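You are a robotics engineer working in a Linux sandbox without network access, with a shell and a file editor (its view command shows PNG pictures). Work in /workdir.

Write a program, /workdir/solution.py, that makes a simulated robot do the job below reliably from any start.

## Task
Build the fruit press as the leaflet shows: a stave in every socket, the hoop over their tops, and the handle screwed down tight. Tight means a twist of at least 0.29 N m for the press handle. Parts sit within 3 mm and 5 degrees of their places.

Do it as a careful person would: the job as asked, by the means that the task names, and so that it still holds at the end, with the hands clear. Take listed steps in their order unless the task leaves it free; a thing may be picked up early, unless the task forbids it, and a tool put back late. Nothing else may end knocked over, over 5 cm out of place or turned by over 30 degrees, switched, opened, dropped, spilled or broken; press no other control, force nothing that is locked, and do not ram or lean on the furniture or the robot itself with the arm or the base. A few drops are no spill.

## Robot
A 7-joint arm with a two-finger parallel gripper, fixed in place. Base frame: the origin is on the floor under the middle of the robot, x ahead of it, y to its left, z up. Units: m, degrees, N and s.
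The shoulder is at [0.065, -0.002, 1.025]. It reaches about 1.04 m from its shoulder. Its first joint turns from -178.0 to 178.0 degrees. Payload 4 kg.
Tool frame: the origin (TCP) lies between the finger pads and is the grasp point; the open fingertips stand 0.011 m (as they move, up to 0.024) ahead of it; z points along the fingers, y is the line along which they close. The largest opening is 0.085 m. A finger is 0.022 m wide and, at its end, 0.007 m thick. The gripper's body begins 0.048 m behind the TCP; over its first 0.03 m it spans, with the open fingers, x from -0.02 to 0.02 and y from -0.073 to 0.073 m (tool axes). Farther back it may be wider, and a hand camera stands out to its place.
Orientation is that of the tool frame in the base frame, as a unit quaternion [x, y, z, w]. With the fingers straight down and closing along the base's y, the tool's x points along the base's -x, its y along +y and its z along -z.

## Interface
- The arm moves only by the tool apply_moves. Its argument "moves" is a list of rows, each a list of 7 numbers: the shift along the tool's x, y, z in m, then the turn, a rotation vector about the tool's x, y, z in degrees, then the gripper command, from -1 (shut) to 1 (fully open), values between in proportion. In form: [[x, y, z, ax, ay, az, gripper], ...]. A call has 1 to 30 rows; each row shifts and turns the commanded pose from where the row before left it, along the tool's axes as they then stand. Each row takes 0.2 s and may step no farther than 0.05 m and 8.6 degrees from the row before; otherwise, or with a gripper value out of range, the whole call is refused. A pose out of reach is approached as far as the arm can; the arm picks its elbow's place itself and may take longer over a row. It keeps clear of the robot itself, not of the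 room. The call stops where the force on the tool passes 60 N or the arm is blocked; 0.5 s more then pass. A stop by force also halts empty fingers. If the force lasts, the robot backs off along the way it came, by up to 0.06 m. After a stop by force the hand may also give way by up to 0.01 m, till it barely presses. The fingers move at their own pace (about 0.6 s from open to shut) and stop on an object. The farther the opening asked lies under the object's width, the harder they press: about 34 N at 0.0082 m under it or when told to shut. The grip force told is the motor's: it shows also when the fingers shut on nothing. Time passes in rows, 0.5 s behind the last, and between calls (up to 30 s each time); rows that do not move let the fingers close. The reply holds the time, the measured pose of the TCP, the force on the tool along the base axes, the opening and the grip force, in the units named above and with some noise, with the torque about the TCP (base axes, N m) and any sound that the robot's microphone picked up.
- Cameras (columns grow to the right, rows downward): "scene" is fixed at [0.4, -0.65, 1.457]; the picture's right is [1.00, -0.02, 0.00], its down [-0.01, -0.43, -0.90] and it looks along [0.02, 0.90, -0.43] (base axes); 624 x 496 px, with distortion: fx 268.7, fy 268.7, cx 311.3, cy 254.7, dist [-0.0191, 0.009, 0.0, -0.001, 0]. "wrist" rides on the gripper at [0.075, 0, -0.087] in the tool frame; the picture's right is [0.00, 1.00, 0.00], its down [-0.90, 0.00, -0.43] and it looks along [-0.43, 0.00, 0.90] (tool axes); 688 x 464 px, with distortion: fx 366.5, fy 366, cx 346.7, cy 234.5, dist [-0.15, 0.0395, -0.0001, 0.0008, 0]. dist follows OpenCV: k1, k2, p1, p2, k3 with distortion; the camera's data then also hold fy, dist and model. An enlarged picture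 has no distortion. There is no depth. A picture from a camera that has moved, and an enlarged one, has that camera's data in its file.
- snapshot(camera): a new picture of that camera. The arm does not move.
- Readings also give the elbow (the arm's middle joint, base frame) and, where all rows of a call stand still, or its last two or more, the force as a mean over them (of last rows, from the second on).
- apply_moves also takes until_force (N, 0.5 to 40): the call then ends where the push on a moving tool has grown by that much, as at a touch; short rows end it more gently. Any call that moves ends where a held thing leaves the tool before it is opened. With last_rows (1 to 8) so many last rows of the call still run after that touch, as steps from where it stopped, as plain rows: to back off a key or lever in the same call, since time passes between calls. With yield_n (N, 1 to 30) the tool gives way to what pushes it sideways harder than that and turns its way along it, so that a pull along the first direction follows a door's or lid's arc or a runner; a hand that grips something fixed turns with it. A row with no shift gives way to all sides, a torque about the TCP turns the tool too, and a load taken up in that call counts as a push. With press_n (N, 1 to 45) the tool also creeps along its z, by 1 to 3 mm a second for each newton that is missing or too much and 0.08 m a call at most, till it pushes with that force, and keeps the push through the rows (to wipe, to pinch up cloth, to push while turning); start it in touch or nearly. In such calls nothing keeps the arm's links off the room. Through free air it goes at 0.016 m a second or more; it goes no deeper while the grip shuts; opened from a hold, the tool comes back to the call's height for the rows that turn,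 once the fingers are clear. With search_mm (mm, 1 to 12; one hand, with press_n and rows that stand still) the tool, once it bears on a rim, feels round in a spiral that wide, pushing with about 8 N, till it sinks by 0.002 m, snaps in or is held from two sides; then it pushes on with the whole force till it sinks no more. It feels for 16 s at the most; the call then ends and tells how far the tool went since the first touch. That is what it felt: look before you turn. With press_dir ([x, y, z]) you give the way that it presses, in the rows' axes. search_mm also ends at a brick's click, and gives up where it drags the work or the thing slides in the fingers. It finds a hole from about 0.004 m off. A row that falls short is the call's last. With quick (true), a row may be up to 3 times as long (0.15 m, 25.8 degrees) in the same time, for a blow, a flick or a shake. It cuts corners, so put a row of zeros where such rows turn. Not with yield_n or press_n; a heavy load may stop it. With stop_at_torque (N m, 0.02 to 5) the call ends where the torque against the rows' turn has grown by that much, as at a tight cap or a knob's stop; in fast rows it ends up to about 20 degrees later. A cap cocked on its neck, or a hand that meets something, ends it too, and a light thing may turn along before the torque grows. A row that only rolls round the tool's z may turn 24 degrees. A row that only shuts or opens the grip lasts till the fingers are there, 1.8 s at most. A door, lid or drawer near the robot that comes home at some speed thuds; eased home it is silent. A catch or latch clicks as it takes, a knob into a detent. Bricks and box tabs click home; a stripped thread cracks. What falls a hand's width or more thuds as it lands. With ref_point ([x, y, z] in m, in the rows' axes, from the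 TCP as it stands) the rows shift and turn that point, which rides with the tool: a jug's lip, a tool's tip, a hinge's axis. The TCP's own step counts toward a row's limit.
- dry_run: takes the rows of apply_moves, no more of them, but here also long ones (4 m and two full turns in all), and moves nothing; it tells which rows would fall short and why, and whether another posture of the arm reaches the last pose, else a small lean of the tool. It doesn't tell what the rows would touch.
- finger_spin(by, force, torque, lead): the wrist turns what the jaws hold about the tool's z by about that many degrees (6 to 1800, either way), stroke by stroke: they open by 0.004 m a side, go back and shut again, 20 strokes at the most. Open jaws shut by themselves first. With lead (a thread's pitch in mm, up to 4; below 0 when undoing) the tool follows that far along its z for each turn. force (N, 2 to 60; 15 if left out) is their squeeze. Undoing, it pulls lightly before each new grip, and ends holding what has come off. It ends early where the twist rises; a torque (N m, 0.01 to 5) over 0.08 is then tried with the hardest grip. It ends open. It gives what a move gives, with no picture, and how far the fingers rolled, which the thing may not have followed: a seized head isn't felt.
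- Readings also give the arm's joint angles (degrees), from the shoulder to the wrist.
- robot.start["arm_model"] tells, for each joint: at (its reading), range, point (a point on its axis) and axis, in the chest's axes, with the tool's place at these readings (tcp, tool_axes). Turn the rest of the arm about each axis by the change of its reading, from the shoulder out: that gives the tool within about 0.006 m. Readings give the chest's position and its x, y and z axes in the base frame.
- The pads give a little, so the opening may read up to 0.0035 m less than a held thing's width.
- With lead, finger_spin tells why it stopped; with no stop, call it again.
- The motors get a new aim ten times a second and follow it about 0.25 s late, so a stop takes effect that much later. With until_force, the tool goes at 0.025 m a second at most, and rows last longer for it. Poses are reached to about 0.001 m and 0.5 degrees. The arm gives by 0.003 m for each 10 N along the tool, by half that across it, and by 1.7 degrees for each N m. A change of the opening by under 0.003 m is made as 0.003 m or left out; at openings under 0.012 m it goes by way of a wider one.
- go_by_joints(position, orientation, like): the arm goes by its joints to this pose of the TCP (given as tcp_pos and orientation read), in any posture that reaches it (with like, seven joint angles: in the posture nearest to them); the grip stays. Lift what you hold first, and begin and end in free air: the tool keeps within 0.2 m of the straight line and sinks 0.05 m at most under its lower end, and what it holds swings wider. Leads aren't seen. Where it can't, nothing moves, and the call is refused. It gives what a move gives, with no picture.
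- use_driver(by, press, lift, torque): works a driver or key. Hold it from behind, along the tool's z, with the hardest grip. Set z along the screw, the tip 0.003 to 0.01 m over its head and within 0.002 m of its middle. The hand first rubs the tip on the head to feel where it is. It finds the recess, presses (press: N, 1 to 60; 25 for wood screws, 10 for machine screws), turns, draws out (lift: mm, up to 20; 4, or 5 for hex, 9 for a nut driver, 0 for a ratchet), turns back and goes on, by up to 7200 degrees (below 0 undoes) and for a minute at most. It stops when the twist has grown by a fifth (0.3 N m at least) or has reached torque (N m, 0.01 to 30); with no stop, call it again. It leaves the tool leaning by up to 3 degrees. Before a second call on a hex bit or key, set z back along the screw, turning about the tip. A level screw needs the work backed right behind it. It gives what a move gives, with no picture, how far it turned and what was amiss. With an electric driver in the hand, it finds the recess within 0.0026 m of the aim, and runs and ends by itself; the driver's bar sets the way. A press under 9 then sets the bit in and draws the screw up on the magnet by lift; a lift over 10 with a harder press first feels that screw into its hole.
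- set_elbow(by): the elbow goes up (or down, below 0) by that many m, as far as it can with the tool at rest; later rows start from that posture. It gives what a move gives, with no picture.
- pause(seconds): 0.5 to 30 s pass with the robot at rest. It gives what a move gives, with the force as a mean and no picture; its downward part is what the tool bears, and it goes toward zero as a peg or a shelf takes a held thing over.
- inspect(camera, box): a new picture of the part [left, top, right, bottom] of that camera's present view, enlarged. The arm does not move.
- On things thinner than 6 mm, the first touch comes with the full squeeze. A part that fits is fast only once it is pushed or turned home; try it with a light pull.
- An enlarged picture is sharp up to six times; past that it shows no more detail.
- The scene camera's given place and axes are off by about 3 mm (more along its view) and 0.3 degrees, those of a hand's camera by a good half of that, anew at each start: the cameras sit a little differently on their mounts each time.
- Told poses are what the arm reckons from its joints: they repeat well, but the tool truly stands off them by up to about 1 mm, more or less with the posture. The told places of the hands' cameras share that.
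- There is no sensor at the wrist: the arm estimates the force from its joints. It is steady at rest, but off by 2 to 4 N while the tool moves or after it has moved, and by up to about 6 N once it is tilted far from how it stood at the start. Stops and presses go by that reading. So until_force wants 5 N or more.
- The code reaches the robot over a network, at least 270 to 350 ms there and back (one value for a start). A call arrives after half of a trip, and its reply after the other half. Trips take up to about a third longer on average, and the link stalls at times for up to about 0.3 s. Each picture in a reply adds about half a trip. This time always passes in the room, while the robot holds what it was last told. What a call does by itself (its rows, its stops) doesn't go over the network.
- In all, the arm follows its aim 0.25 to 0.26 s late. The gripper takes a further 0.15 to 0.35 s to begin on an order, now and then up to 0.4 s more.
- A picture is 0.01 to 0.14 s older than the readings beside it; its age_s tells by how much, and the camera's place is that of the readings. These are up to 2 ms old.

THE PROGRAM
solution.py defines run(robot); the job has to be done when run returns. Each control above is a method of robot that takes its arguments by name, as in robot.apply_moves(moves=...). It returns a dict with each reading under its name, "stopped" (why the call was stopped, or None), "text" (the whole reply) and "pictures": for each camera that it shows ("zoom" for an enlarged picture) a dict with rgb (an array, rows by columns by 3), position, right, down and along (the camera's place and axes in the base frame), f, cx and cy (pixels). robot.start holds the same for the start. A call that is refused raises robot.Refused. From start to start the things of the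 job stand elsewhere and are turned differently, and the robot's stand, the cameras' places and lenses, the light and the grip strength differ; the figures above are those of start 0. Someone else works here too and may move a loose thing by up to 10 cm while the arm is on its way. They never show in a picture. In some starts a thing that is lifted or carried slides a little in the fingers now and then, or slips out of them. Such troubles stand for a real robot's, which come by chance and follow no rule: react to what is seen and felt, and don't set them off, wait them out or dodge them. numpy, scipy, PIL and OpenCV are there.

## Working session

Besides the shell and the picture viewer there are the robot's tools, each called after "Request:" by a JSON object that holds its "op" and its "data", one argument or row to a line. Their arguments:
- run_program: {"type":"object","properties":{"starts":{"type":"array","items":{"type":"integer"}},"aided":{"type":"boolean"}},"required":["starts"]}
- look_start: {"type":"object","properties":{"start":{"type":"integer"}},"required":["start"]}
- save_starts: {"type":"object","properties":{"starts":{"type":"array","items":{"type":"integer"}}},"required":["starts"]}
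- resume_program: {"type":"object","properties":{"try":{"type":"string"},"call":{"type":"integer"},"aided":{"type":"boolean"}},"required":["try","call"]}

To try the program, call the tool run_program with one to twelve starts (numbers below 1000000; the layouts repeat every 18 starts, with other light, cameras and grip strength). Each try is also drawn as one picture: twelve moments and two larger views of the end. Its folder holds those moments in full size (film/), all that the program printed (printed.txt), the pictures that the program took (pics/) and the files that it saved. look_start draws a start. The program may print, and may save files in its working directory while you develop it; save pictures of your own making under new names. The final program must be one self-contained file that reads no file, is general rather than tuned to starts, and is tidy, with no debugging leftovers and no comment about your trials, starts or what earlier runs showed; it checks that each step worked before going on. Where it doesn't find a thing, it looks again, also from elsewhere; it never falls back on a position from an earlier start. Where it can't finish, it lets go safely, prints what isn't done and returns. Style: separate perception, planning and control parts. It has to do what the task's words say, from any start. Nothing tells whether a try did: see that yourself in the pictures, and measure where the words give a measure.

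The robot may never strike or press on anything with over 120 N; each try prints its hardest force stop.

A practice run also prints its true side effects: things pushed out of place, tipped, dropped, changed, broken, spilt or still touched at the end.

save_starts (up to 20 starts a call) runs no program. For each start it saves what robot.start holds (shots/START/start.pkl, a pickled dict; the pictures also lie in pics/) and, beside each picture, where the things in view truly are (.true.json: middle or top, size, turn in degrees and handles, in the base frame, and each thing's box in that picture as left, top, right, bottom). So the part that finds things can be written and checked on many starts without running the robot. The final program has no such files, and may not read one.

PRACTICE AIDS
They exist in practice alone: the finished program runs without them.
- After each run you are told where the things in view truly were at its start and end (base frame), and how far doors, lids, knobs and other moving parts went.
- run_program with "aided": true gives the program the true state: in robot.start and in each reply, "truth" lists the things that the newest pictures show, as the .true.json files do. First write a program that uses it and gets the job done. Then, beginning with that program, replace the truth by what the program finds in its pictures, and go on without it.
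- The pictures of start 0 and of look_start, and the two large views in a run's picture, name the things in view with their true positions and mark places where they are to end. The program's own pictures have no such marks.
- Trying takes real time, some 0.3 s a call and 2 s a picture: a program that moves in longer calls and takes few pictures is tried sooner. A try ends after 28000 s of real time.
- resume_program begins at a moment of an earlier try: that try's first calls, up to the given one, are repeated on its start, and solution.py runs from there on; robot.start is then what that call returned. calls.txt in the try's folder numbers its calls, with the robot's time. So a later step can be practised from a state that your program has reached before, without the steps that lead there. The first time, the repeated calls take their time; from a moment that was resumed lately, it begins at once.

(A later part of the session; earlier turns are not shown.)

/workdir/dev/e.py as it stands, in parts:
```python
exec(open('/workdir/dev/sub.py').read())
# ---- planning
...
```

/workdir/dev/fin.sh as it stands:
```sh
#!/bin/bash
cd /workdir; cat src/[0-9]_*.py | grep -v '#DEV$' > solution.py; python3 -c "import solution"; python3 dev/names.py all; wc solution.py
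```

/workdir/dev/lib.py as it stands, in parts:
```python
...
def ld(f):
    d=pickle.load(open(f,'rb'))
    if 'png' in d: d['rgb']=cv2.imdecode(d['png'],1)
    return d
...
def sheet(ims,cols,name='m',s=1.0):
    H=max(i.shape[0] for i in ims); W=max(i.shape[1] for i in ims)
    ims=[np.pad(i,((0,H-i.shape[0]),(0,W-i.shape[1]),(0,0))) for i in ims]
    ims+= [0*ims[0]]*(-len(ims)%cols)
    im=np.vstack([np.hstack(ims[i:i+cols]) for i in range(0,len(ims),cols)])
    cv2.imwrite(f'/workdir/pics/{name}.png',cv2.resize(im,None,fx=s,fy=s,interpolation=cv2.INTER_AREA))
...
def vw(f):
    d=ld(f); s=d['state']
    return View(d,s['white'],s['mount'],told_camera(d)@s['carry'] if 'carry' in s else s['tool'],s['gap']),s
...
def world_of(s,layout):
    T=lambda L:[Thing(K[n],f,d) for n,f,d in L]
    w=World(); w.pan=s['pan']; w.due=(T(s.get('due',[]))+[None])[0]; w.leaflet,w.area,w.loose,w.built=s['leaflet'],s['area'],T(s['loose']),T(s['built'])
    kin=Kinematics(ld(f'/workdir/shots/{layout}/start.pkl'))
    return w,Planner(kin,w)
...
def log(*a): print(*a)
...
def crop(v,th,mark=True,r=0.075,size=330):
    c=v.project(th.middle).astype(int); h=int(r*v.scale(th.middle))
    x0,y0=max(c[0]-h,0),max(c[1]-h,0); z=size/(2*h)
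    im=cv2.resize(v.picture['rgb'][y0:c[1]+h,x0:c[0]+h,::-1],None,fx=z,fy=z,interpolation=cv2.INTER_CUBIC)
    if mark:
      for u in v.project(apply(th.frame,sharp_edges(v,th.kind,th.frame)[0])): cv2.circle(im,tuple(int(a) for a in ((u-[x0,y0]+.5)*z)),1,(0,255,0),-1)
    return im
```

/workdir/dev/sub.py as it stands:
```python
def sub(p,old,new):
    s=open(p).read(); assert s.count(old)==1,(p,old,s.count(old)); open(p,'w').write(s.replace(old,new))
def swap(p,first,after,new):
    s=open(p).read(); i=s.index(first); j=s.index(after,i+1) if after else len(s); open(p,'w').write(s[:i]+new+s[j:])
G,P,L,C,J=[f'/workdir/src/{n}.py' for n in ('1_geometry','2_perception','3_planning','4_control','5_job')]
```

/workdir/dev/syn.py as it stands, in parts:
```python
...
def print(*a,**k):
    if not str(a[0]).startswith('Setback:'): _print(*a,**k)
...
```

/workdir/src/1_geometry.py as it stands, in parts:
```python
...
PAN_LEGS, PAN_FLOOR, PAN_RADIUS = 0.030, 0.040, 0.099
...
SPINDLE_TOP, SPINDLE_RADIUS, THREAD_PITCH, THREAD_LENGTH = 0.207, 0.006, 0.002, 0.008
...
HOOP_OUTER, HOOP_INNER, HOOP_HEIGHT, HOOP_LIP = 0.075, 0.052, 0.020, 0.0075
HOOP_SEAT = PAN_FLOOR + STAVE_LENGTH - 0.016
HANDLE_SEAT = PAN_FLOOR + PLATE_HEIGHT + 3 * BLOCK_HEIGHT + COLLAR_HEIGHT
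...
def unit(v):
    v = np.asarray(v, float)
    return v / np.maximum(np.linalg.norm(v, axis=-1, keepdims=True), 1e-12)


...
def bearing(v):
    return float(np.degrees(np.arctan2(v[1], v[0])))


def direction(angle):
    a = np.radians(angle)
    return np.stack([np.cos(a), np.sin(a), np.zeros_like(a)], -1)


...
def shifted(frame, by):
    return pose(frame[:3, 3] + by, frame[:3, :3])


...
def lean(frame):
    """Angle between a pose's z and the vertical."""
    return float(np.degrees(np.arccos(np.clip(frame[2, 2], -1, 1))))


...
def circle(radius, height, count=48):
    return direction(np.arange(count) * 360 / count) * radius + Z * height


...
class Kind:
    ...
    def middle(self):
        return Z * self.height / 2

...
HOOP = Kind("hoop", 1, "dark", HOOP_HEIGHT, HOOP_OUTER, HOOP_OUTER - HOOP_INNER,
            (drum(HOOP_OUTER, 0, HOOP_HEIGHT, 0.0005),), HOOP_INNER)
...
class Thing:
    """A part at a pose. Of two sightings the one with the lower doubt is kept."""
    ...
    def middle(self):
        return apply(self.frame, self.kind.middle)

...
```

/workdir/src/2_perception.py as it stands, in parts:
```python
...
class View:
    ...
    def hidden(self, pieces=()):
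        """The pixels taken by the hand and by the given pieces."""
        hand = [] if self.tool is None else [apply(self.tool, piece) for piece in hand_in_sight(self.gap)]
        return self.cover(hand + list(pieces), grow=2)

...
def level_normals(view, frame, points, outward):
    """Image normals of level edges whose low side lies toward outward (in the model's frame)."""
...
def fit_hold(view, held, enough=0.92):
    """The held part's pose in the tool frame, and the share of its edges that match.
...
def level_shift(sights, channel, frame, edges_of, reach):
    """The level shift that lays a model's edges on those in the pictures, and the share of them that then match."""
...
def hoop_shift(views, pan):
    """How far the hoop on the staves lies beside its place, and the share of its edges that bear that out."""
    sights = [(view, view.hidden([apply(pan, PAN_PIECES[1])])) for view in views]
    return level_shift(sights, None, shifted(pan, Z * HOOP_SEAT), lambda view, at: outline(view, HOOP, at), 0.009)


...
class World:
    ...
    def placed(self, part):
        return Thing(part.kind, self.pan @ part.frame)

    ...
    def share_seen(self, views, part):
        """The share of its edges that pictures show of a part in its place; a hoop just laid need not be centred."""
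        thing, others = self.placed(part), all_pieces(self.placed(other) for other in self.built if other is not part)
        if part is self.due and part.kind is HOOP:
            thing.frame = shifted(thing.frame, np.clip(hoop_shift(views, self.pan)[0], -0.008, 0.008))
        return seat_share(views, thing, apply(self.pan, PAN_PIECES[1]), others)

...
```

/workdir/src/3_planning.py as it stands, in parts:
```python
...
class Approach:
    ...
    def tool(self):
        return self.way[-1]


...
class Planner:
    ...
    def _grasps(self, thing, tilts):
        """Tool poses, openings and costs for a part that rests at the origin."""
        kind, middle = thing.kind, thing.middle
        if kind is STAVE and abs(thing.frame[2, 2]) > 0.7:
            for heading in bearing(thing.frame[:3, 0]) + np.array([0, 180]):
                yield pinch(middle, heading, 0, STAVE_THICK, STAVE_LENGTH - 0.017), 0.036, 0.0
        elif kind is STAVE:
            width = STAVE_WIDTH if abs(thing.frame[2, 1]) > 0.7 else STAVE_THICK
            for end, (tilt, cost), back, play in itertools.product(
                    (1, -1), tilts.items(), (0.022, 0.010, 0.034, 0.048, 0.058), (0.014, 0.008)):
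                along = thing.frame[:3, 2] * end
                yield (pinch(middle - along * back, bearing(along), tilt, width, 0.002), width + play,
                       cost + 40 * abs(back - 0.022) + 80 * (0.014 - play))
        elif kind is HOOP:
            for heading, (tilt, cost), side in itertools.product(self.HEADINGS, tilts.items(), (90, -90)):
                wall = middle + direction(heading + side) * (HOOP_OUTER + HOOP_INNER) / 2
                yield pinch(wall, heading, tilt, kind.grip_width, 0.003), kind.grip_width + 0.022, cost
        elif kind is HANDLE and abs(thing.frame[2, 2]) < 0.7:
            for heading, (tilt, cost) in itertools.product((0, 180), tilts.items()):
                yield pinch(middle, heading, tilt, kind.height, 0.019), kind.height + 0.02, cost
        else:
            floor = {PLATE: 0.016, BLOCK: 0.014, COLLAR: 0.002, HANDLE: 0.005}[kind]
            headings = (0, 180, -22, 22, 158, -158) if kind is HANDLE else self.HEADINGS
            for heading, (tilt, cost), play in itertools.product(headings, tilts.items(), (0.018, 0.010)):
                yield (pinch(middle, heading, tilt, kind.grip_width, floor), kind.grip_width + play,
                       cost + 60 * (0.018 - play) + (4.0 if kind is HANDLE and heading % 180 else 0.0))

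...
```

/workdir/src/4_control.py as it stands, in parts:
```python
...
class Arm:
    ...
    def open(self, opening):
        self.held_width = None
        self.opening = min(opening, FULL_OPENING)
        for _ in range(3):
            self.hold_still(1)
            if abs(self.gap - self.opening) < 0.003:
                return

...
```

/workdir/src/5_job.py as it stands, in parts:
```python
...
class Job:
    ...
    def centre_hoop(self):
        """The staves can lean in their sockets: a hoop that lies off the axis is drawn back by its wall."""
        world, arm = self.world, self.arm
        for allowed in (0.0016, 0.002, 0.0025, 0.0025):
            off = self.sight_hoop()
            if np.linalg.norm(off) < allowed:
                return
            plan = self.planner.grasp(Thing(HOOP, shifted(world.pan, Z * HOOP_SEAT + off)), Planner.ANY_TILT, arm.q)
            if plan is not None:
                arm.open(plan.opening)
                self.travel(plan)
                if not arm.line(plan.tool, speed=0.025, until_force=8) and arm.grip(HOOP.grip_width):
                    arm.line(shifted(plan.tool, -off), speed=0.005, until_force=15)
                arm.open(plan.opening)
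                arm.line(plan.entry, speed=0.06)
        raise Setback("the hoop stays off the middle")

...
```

```bash
cd /workdir && cat > dev/h3.py <<'EOF'
exec(open('/workdir/dev/lib.py').read())
ims=[]
for r in sorted(glob.glob('/workdir/runs/046_start*')):
    print(r)
    for l in open(r+'/log.txt'):
        if 'HOOP {' in l:
            n=int(l[1:].split()[0]); f=f'{r}/{n:04d}.pkl'; view,s=vw(f); pan=s['pan']
            T=ld(f)['truth']
            rim = circle(SPINDLE_RADIUS - 0.0005, 0.0)
            hoop,hs=hoop_shift([view],pan)
            top,ts=level_shift([(view, view.hidden())], "light", shifted(pan, Z * SPINDLE_TOP),lambda _, at: (rim, level_normals(view, at, rim, unit(rim))), 0.003)
            print('  ',n,'hoop',hoop[:2]*1000,round(hs,2),'top',top[:2]*1000,round(ts,2),'head',round(bearing(view.tool[:3,0])),len(T),[t['centre'] for t in T if 'hoop' in t['name']])
            if r.endswith('98') and n in(511,522,585,692):
                im=crop(view,Thing(HOOP,shifted(pan,Z*HOOP_SEAT+hoop)),r=0.085,size=600); ims.append(im)
sheet(ims,2)
EOF
python3 dev/h3.py; awk '$1>=511 && $1<=534' runs/046_start98/trace.txt | cut -c1-210
```

```text
/workdir/runs/046_start89
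   569 hoop [ 1.59 -1.01] 0.92 top [ 0.27 -0.78] 1.0 head -90 16 []
   578 hoop [ 0.76 -0.41] 0.95 top [ 0.53 -0.7 ] 1.0 head -90 16 []
   587 hoop [ 1.41 -0.73] 0.95 top [ 0.44 -0.83] 1.0 head -90 16 []
   596 hoop [-0.1  -3.47] 0.93 top [ 0.21 -0.84] 1.0 head -90 16 []
   607 hoop [ 0.17 -1.82] 0.97 top [ 0.18 -0.83] 1.0 head -90 16 []
   718 hoop [ 0.05 -0.54] 0.93 top [-1.92  0.42] 0.69 head 75 16 []
/workdir/runs/046_start90
   501 hoop [-0.63 -1.42] 0.91 top [-0.43 -0.37] 1.0 head 105 16 []
   510 hoop [-0.16  0.4 ] 0.9 top [-0.07 -0.47] 1.0 head 105 16 []
   519 hoop [-0.76  0.74] 0.93 top [-0.29 -0.23] 1.0 head 105 16 []
   528 hoop [ 0.32 -0.85] 0.87 top [-0.39  0.01] 1.0 head 105 16 []
   624 hoop [ 0.2  -0.58] 0.91 top [ 1.62 -1.32] 0.62 head 105 16 []
/workdir/runs/046_start94
   513 hoop [1.45 0.04] 0.87 top [ 0.   -0.08] 1.0 head 90 16 []
   522 hoop [ 0.93 -0.18] 0.9 top [ 0.23 -0.17] 1.0 head 90 16 []
   531 hoop [-1.24 -0.79] 0.9 top [ 0.19 -0.14] 1.0 head 90 16 []
   540 hoop [1.64 1.54] 0.91 top [ 0.28 -0.37] 1.0 head 90 16 []
   551 hoop [0.6  1.76] 0.91 top [ 0.12 -0.3 ] 1.0 head 75 16 []
   562 hoop [-0.05  0.81] 0.89 top [ 0.07 -0.08] 1.0 head 75 16 []
   660 hoop [-0.16  0.54] 0.9 top [-0.32 -1.37] 0.38 head 90 16 []
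/workdir/runs/046_start98
   511 hoop [1.17 1.36] 0.89 top [ 0.34 -0.33] 1.0 head -60 16 []
   522 hoop [0.46 1.82] 0.9 top [ 0.34 -0.48] 1.0 head -60 16 []
   533 hoop [0.96 1.63] 0.89 top [ 0.16 -0.41] 1.0 head -60 16 []
   543 hoop [1.23 2.09] 0.88 top [-0.1  -0.18] 1.0 head -45 16 []
   554 hoop [0.89 1.68] 0.89 top [ 0.21 -0.13] 1.0 head -45 16 []
   565 hoop [-0.21 -2.16] 0.87 top [ 0.13 -0.36] 1.0 head -30 16 []
   574 hoop [ 0.3  -0.95] 0.85 top [ 0.16 -0.46] 1.0 head -15 16 []
   585 hoop [-1.08  0.09] 0.91 top [ 0.01 -0.09] 1.0 head -30 16 []
   692 hoop [-1.27  0.47] 0.92 top [ 1.74 -0.24] 0.6 head 90 16 []
511 1084.6 snapshot {'camera': 'wrist'} ->
512 1088.3 apply_moves {'moves': (1, [0.0, 0.0, 0.0, 0.0, 0.0, 0.0], 0.06)} -> [0.6427, 0.2054, 1.0416] [1.3, 0.7, -0.8] [-0.25, 0.17, -0.07] 0.0448 0.1 [27.6, 44.3, -0.1, 43.4, 16.8, 91.6, -86.9]
513 1090.1 go_by_joints {} -> [0.681, 0.1997, 1.0396] [-0.3, -1.0, -0.8] [-0.05, -0.03, 0.08] 0.0448 0.1 [32.5, 52.0, 3.0, 34.0, 28.4, 95.3, -88.9]
514 1091.8 go_by_joints {} -> [0.716, 0.2088, 0.9679] [1.4, -0.7, 0.0] [0.05, 0.0, -0.12] 0.0448 0.0 [36.6, 59.8, 2.1, 39.1, 42.9, 87.1, -99.7]
515 1094.9 apply_moves {'moves': (11, [-36.2, 0.0, 36.2, 0.0, 0.0, 0.0], 0.06), 'until_force': 8} -> [0.7164, 0.2082, 0.9168] [2.9, -0.2, -0.7] [-0.18, 0.2, -0.14] 0.0448 0.1 [36.8, 62.0, 2.7, 43.8, 42.7, 81.9,
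516 1096.8 apply_moves {'moves': (1, [0.0, 0.0, 0.0, 0.0, 0.0, 0.0], -1.0)} -> [0.7165, 0.2083, 0.9173] [2.2, -0.5, -0.9] [-0.24, 0.09, -0.08] 0.0244 28.2 [36.8, 61.9, 2.7, 43.9, 42.8, 81.7, -104.3]
517 1098.1 apply_moves {'moves': (2, [0.8, 1.6, 0.7, 0.0, 0.0, 0.0], -1.0), 'until_force': 15} -> [0.7156, 0.2074, 0.9175] [2.9, 0.4, -1.1] [-0.34, 0.09, -0.11] 0.0244 27.7 [36.8, 61.6, 2.8, 44.5, 42.8, 81.4, -
518 1099.6 apply_moves {'moves': (1, [0.0, 0.0, 0.0, 0.0, 0.0, 0.0], 0.06)} -> [0.7151, 0.2069, 0.9173] [0.8, 0.3, -1.1] [-0.33, -0.06, 0.01] 0.0452 0.1 [36.8, 61.6, 2.8, 44.6, 42.8, 81.5, -104.5]
519 1101.4 apply_moves {'moves': (5, [35.4, -1.6, -36.9, 0.0, 0.0, 0.0], 0.06)} -> [0.7162, 0.2085, 0.9689] [1.0, 0.9, -3.5] [-0.38, -0.2, -0.3] 0.0452 0.2 [36.8, 59.7, 3.1, 39.2, 42.1, 86.7, -99.4]
520 1103.3 go_by_joints {} -> [0.681, 0.1998, 1.0398] [2.2, -0.4, -2.8] [-0.25, 0.12, -0.23] 0.0452 0.1 [32.0, 51.9, 0.7, 34.3, 30.6, 95.3, -90.2]
521 1105.0 go_by_joints {} -> [0.6423, 0.2062, 1.0415] [2.1, 1.3, -0.2] [-0.11, 0.12, 0.11] 0.0452 0.0 [28.1, 44.3, 1.0, 43.5, 16.3, 91.5, -86.9]
522 1105.0 snapshot {'camera': 'wrist'} ->
523 1108.2 apply_moves {'moves': (1, [0.0, 0.0, 0.0, 0.0, 0.0, 0.0], 0.06)} -> [0.6425, 0.2061, 1.0415] [1.8, 0.8, -0.3] [-0.07, 0.07, 0.13] 0.0452 0.0 [28.1, 44.4, 1.0, 43.3, 16.3, 91.6, -86.9]
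524 1110.1 go_by_joints {} -> [0.6807, 0.1998, 1.0393] [0.4, 0.3, -1.9] [-0.23, -0.2, 0.04] 0.0452 0.1 [32.4, 52.1, 1.9, 34.1, 29.8, 95.5, -89.5]
525 1111.9 go_by_joints {} -> [0.7154, 0.2091, 0.9682] [2.0, 0.1, -1.0] [-0.2, 0.04, -0.17] 0.0452 0.1 [36.8, 59.7, 2.4, 39.3, 42.9, 87.0, -99.5]
526 1115.1 apply_moves {'moves': (11, [-36.2, 0.0, 36.2, 0.0, 0.0, 0.0], 0.06), 'until_force': 8} -> [0.7156, 0.2094, 0.9172] [1.2, -1.4, 0.7] [0.17, 0.11, -0.16] 0.0452 0.2 [37.0, 62.0, 2.9, 43.8, 42.7, 81.9, 
527 1117.3 apply_moves {'moves': (1, [0.0, 0.0, 0.0, 0.0, 0.0, 0.0], -1.0)} -> [0.7156, 0.2092, 0.9172] [0.5, -1.2, 0.1] [0.08, -0.05, -0.11] 0.0244 27.3 [37.0, 61.9, 3.0, 44.1, 42.7, 81.7, -104.2]
528 1118.8 apply_moves {'moves': (3, [1.4, 1.3, 1.3, 0.0, 0.0, 0.0], -1.0), 'until_force': 15} -> [0.7156, 0.2073, 0.9171] [2.6, 0.0, 0.1] [0.05, 0.08, -0.32] 0.0244 27.5 [36.9, 61.6, 3.0, 44.7, 42.8, 81.3, -10
529 1120.2 apply_moves {'moves': (1, [0.0, 0.0, 0.0, 0.0, 0.0, 0.0], 0.06)} -> [0.7158, 0.2066, 0.9173] [2.3, -0.4, -0.2] [-0.01, 0.12, -0.27] 0.0452 0.0 [36.9, 61.6, 3.1, 44.8, 42.8, 81.2, -104.5]
530 1122.0 apply_moves {'moves': (5, [34.8, -1.3, -37.5, 0.0, 0.0, 0.0], 0.06)} -> [0.7158, 0.2093, 0.9685] [0.5, 0.1, -2.2] [-0.21, -0.1, -0.06] 0.0452 0.0 [37.0, 59.5, 3.3, 39.7, 42.1, 86.3, -99.5]
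531 1123.9 go_by_joints {} -> [0.6811, 0.2002, 1.0402] [1.1, -0.9, -0.1] [0.1, 0.16, -0.02] 0.0452 0.0 [32.1, 52.0, 1.3, 33.9, 29.8, 95.5, -89.5]
532 1125.6 go_by_joints {} -> [0.6424, 0.2061, 1.0422] [2.1, -1.1, -1.1] [0.15, 0.19, -0.12] 0.0452 0.0 [27.8, 44.0, -0.2, 44.1, 17.2, 91.0, -87.5]
533 1125.6 snapshot {'camera': 'wrist'} ->
534 1128.9 apply_moves {'moves': (1, [0.0, 0.0, 0.0, 0.0, 0.0, 0.0], 0.06)} -> [0.6426, 0.2062, 1.0418] [2.1, -1.0, -1.2] [0.15, 0.19, -0.14] 0.0452 0.1 [27.8, 44.1, -0.2, 43.9, 17.2, 91.1, -87.5]
```

View /workdir/pics/m.png

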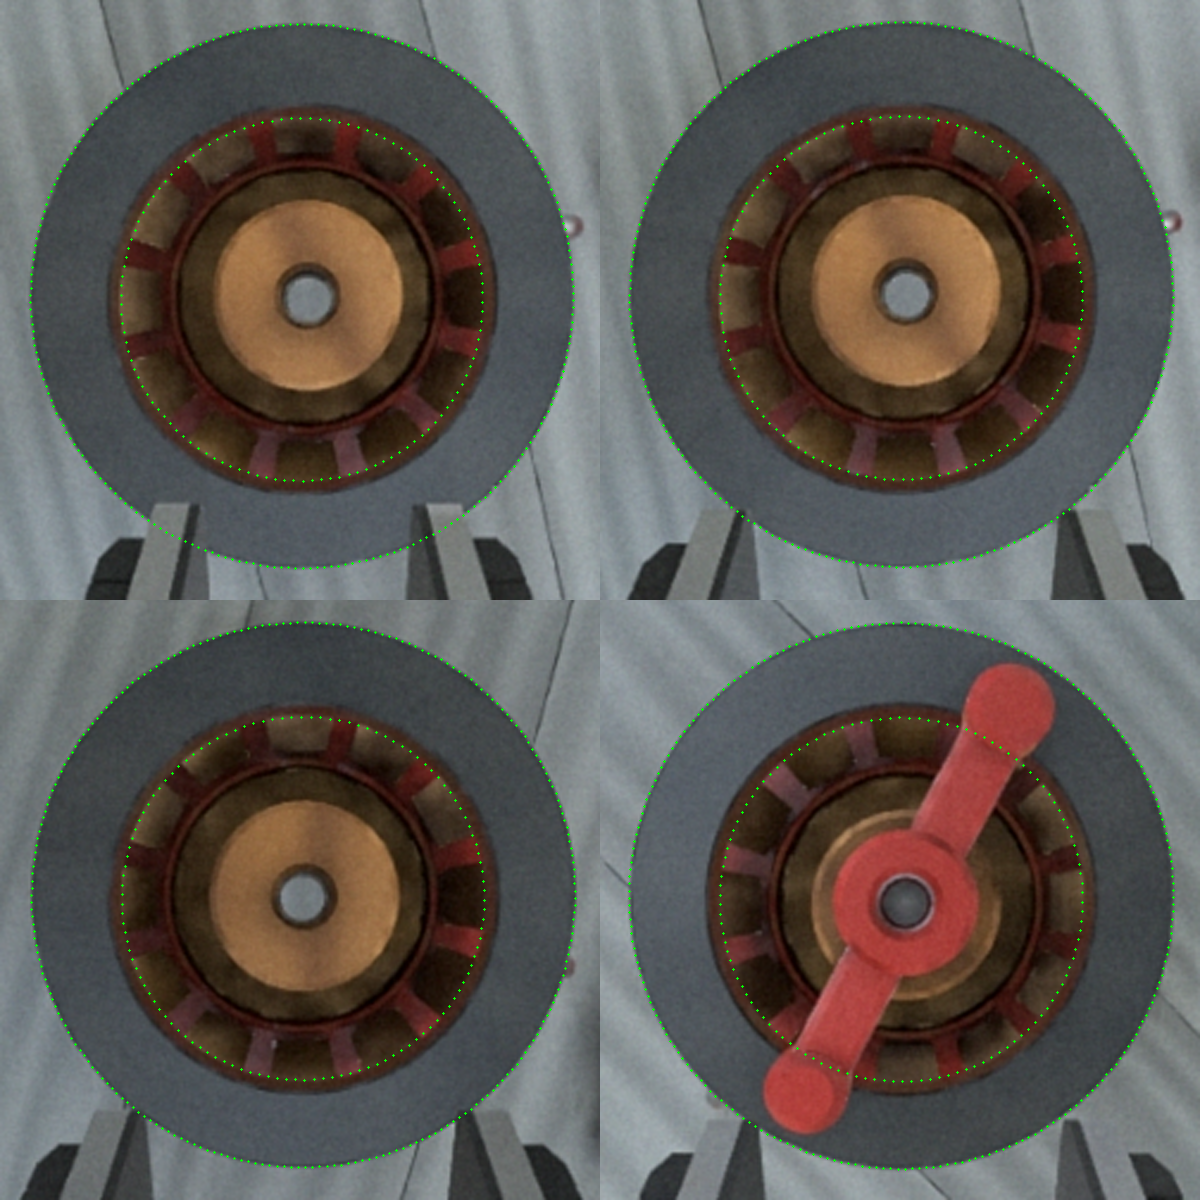

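```bash
cd /workdir && cat > dev/h4.py <<'EOF'
exec(open('/workdir/dev/lib.py').read())
import re
def log(*a): pass
def tr(r):
    out={}
    for l in open(r+'/trace.txt'):
        m=re.search(r'-> \[([^\]]*)\] \[([^\]]*)\] \[[^\]]*\] (\S+) (\S+)',l)
        if m: out[int(l.split()[0])]=(np.array(eval(m[1])),float(m[3]),float(m[4]))
    return out
for r in sorted(glob.glob('/workdir/runs/046_start*')):
    T=tr(r); pushed=False; first=True
    for l in open(r+'/log.txt'):
        if 'PUSHED' in l or 'AT END' in l: pushed=True
        if 'HOOP {' in l:
            n=int(l[1:].split()[0]); d=json.loads(l.split('HOOP ')[1])
            if not pushed:
                k=max(k for k in T if k<n and T[k][2]>15); rad=unit((T[k][0]-d['mine'])*[1,1,0])
                print(r[-7:],n,'laid' if first else 'centred','radial',round(rad@d['off'],2),'tang',round(np.cross(Z,rad)@d['off'],2),'gap',T[k][1])
            pushed=first=False
R=[]
for r in sorted(glob.glob('/workdir/runs/03[18]_start*')):
    fs=sorted(glob.glob(r+'/[0-9]*.pkl')); prev=None
    for f in fs[-140:]:
        s=pickle.load(open(f,'rb'))['state']
        if s and prev and prev['held'] and prev['held'][0][0]=='hoop' and not s['held']:
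            v,s=vw(f); off=hoop_shift([v],s['pan'])[0]*1000
            y=v.tool[:3,1]; y=y*np.sign(y@(v.tool[:3,3]-s['pan'][:3,3])); x=unit(v.tool[:3,0]*[1,1,0])
            v0,s0=vw(pf); h=Thing(HOOP,s0['held'][0][1]); fr,sh=fit_hold(v0,h)
            print(r[-9:],'radial %.1f ahead %.1f'%(off@y,off@x),'tilt',round(180-lean(v.tool)),'gap',s0['gap'],'hold y %.1f -> %.1f'%(abs(h.middle[1])*1000,abs(Thing(HOOP,fr).middle[1])*1000),round(sh,2))
            R.append((off@y,off@x))
        prev=s; pf=f
print(np.mean(R,0),np.std(R,0))
EOF
python3 dev/h4.py
```

```text
start89 569 laid radial 1.13 tang -0.72 gap 0.0223
start89 607 centred radial 0.33 tang -0.93 gap 0.0245
start90 501 laid radial -0.11 tang -1.06 gap 0.0231
start94 513 laid radial 1.3 tang 0.66 gap 0.023
start94 551 centred radial 1.61 tang 1.37 gap 0.0238
start94 562 centred radial 0.43 tang 0.79 gap 0.0238
start98 511 laid radial -1.01 tang -1.59 gap 0.0232
start98 522 centred radial 1.56 tang 1.69 gap 0.0244
start98 533 centred radial 1.92 tang 1.07 gap 0.0244
start98 554 centred radial 1.87 tang 0.49 gap 0.024
start98 574 centred radial -0.08 tang 0.5 gap 0.024
1_start72 radial 1.6 ahead -0.3 tilt 30 gap 0.0235 hold y 63.5 -> 62.9 0.87
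1_start73 radial 2.0 ahead 0.3 tilt 30 gap 0.0248 hold y 63.5 -> 64.0 0.97
1_start78 radial 1.6 ahead -0.0 tilt 30 gap 0.0248 hold y 63.5 -> 63.1 0.94
1_start79 radial -0.5 ahead -1.4 tilt 30 gap 0.0236 hold y 63.5 -> 63.8 0.95
1_start80 radial 0.3 ahead -1.4 tilt 54 gap 0.0233 hold y 63.5 -> 62.4 0.98
1_start81 radial -0.2 ahead -0.6 tilt 30 gap 0.0249 hold y 63.5 -> 62.8 0.94
1_start82 radial 2.0 ahead -0.8 tilt 31 gap 0.0232 hold y 63.5 -> 62.3 0.9
1_start83 radial -1.1 ahead -0.3 tilt 31 gap 0.0234 hold y 63.5 -> 63.2 0.99
1_start84 radial 2.3 ahead 0.1 tilt 28 gap 0.0235 hold y 63.5 -> 63.5 0.93
1_start85 radial 1.3 ahead 0.4 tilt 30 gap 0.0248 hold y 63.5 -> 63.0 0.97
1_start86 radial 0.6 ahead -1.6 tilt 30 gap 0.0248 hold y 63.5 -> 62.8 0.97
1_start89 radial 2.2 ahead 0.7 tilt 28 gap 0.0223 hold y 63.5 -> 63.3 0.89
start1016 radial 2.1 ahead -1.2 tilt 53 gap 0.0234 hold y 63.5 -> 63.0 0.97
start1019 radial 0.5 ahead -1.3 tilt 32 gap 0.0236 hold y 63.5 -> 61.9 0.97
start1023 radial 0.7 ahead 1.5 tilt 30 gap 0.0243 hold y 63.5 -> 62.6 0.95
start1038 radial 1.6 ahead -0.4 tilt 30 gap 0.0244 hold y 63.5 -> 63.2 0.98
start1047 radial 0.3 ahead 0.5 tilt 30 gap 0.0231 hold y 63.5 -> 63.4 0.95
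start1058 radial 1.1 ahead 0.6 tilt 30 gap 0.0248 hold y 63.5 -> 64.5 0.96
start1062 radial 1.4 ahead -2.0 tilt 27 gap 0.0229 hold y 63.5 -> 61.2 0.39
start1062 radial 0.0 ahead 0.4 tilt 30 gap 0.0236 hold y 63.5 -> 62.5 0.87
start1069 radial -0.3 ahead -2.2 tilt 25 gap 0.0229 hold y 63.5 -> 63.3 0.83
start1071 radial -0.5 ahead -0.2 tilt 30 gap 0.0249 hold y 63.5 -> 63.4 0.94
start1114 radial 0.3 ahead -1.9 tilt 30 gap 0.0244 hold y 63.5 -> 62.6 0.97
start1119 radial -0.0 ahead 0.3 tilt 31 gap 0.0227 hold y 63.5 -> 62.3 0.97
[ 0.81 -0.45] [0.98 0.96]
```

```bash
cd /workdir && cat > dev/ed.py <<'EOF'
exec(open('/workdir/dev/sub.py').read())
sub(G,'''HOOP_SEAT = PAN_FLOOR''','''HOOP_GRIP_CIRCLE = 0.0625  # inside the wall's middle, as the inner pad bears on the round wall with its edges
HOOP_SEAT = PAN_FLOOR''')
sub(L,"direction(heading + side) * (HOOP_OUTER + HOOP_INNER) / 2","direction(heading + side) * HOOP_GRIP_CIRCLE")
sub(J,"(0.0016, 0.002, 0.0025, 0.0025)","(0.002, 0.0023, 0.0026, 0.0026)")
EOF
python3 dev/ed.py; cat > dev/h5.py <<'EOF'
exec(open('/workdir/dev/lib.py').read())
import re,collections
def log(*a): pass
C=collections.defaultdict(list); ims=[]
for r in sorted(glob.glob('/workdir/runs/03[18]_start*')+glob.glob('/workdir/runs/046_start*')):
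    kind=None
    for l in open(r+'/log.txt'):
        if '] bring' in l: kind=l.split('bring')[1].split()[0]
        if 'confirm' in l:
            c=float(l.split()[-1]); C[kind].append(c); n=int(l[1:].split()[0])
            if c<0.5:
                v,s=vw(f'{r}/{n:04d}.pkl'); w,_=world_of(s,0)
                vs=[vw(f)[0] for f in sorted(glob.glob(r+'/[0-9]*.pkl')) if n<int(f[-8:-4])<n+13][:4]
                print(r[-9:],n,kind,c,'then',[round(w.share_seen([x],w.due),2) for x in vs],round(w.share_seen(vs,w.due),2))
                if c<0.45: ims+=[crop(x,w.placed(w.due),r=0.035,size=280) for x in [v]+vs[:3]]
for k,v in C.items(): print(k,len(v),np.sort(v)[:10],np.median(v))
sheet(ims,4)
EOF
python3 dev/h5.py
```

```text
start1047 522 collar 0.39 then [np.float64(1.0), np.float64(0.76), np.float64(0.36), np.float64(0.85)] 0.78
start1101 721 handle 0.43 then [np.float64(0.75), np.float64(0.6), np.float64(0.38), np.float64(0.57)] 0.56
6_start89 624 collar 0.4 then [np.float64(1.0), np.float64(0.43), np.float64(0.8), np.float64(0.63)] 0.75
plate 28 [0.68 0.72 0.73 0.75 0.77 0.78 0.79 0.8  0.8  0.81] 0.825
block 84 [0.6  0.61 0.62 0.65 0.65 0.67 0.67 0.68 0.68 0.68] 0.795
stave 336 [0.61 0.66 0.66 0.71 0.72 0.73 0.73 0.73 0.74 0.74] 0.9
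hoop 28 [0.83 0.87 0.88 0.89 0.89 0.9  0.9  0.91 0.91 0.91] 0.92
collar 28 [0.39 0.4  0.58 0.58 0.59 0.68 0.7  0.74 0.77 0.78] 0.815
handle 28 [0.43 0.8  0.8  0.81 0.83 0.86 0.86 0.87 0.9  0.9 ] 0.91
```

View /workdir/pics/m.png

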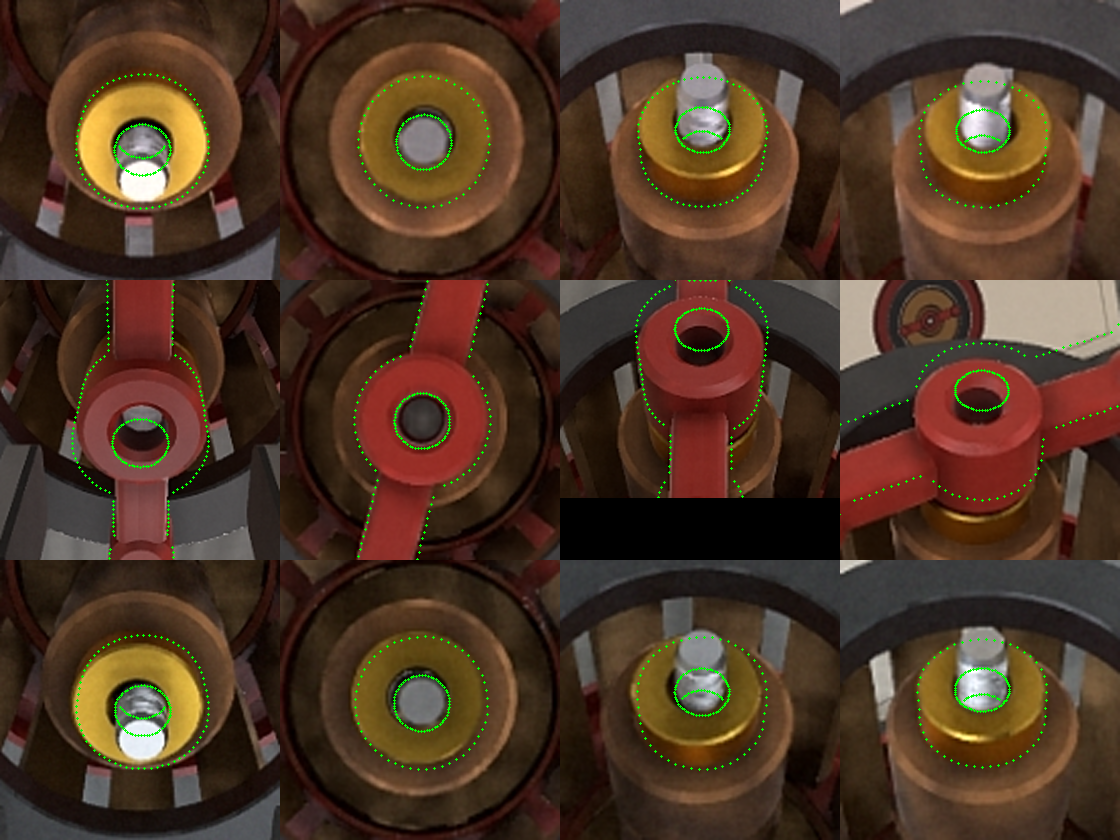

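```bash
cd /workdir && bash dev/fin.sh && cp solution.py final_v3.py && cp -r src src_bak9 && grep -n "log(\|show(\|mark(\|SPOIL\|FURTHER\|open(" solution.py | grep -v "arm.open\|def open"
```

```text
longest line 120
  2525  15101 125570 solution.py
402:            light = np.log((r + g + b) / 3 + 8)
404:                              "light": light * 0.3, "dark": np.log(np.maximum(r, g) + 8) * -0.3,
```

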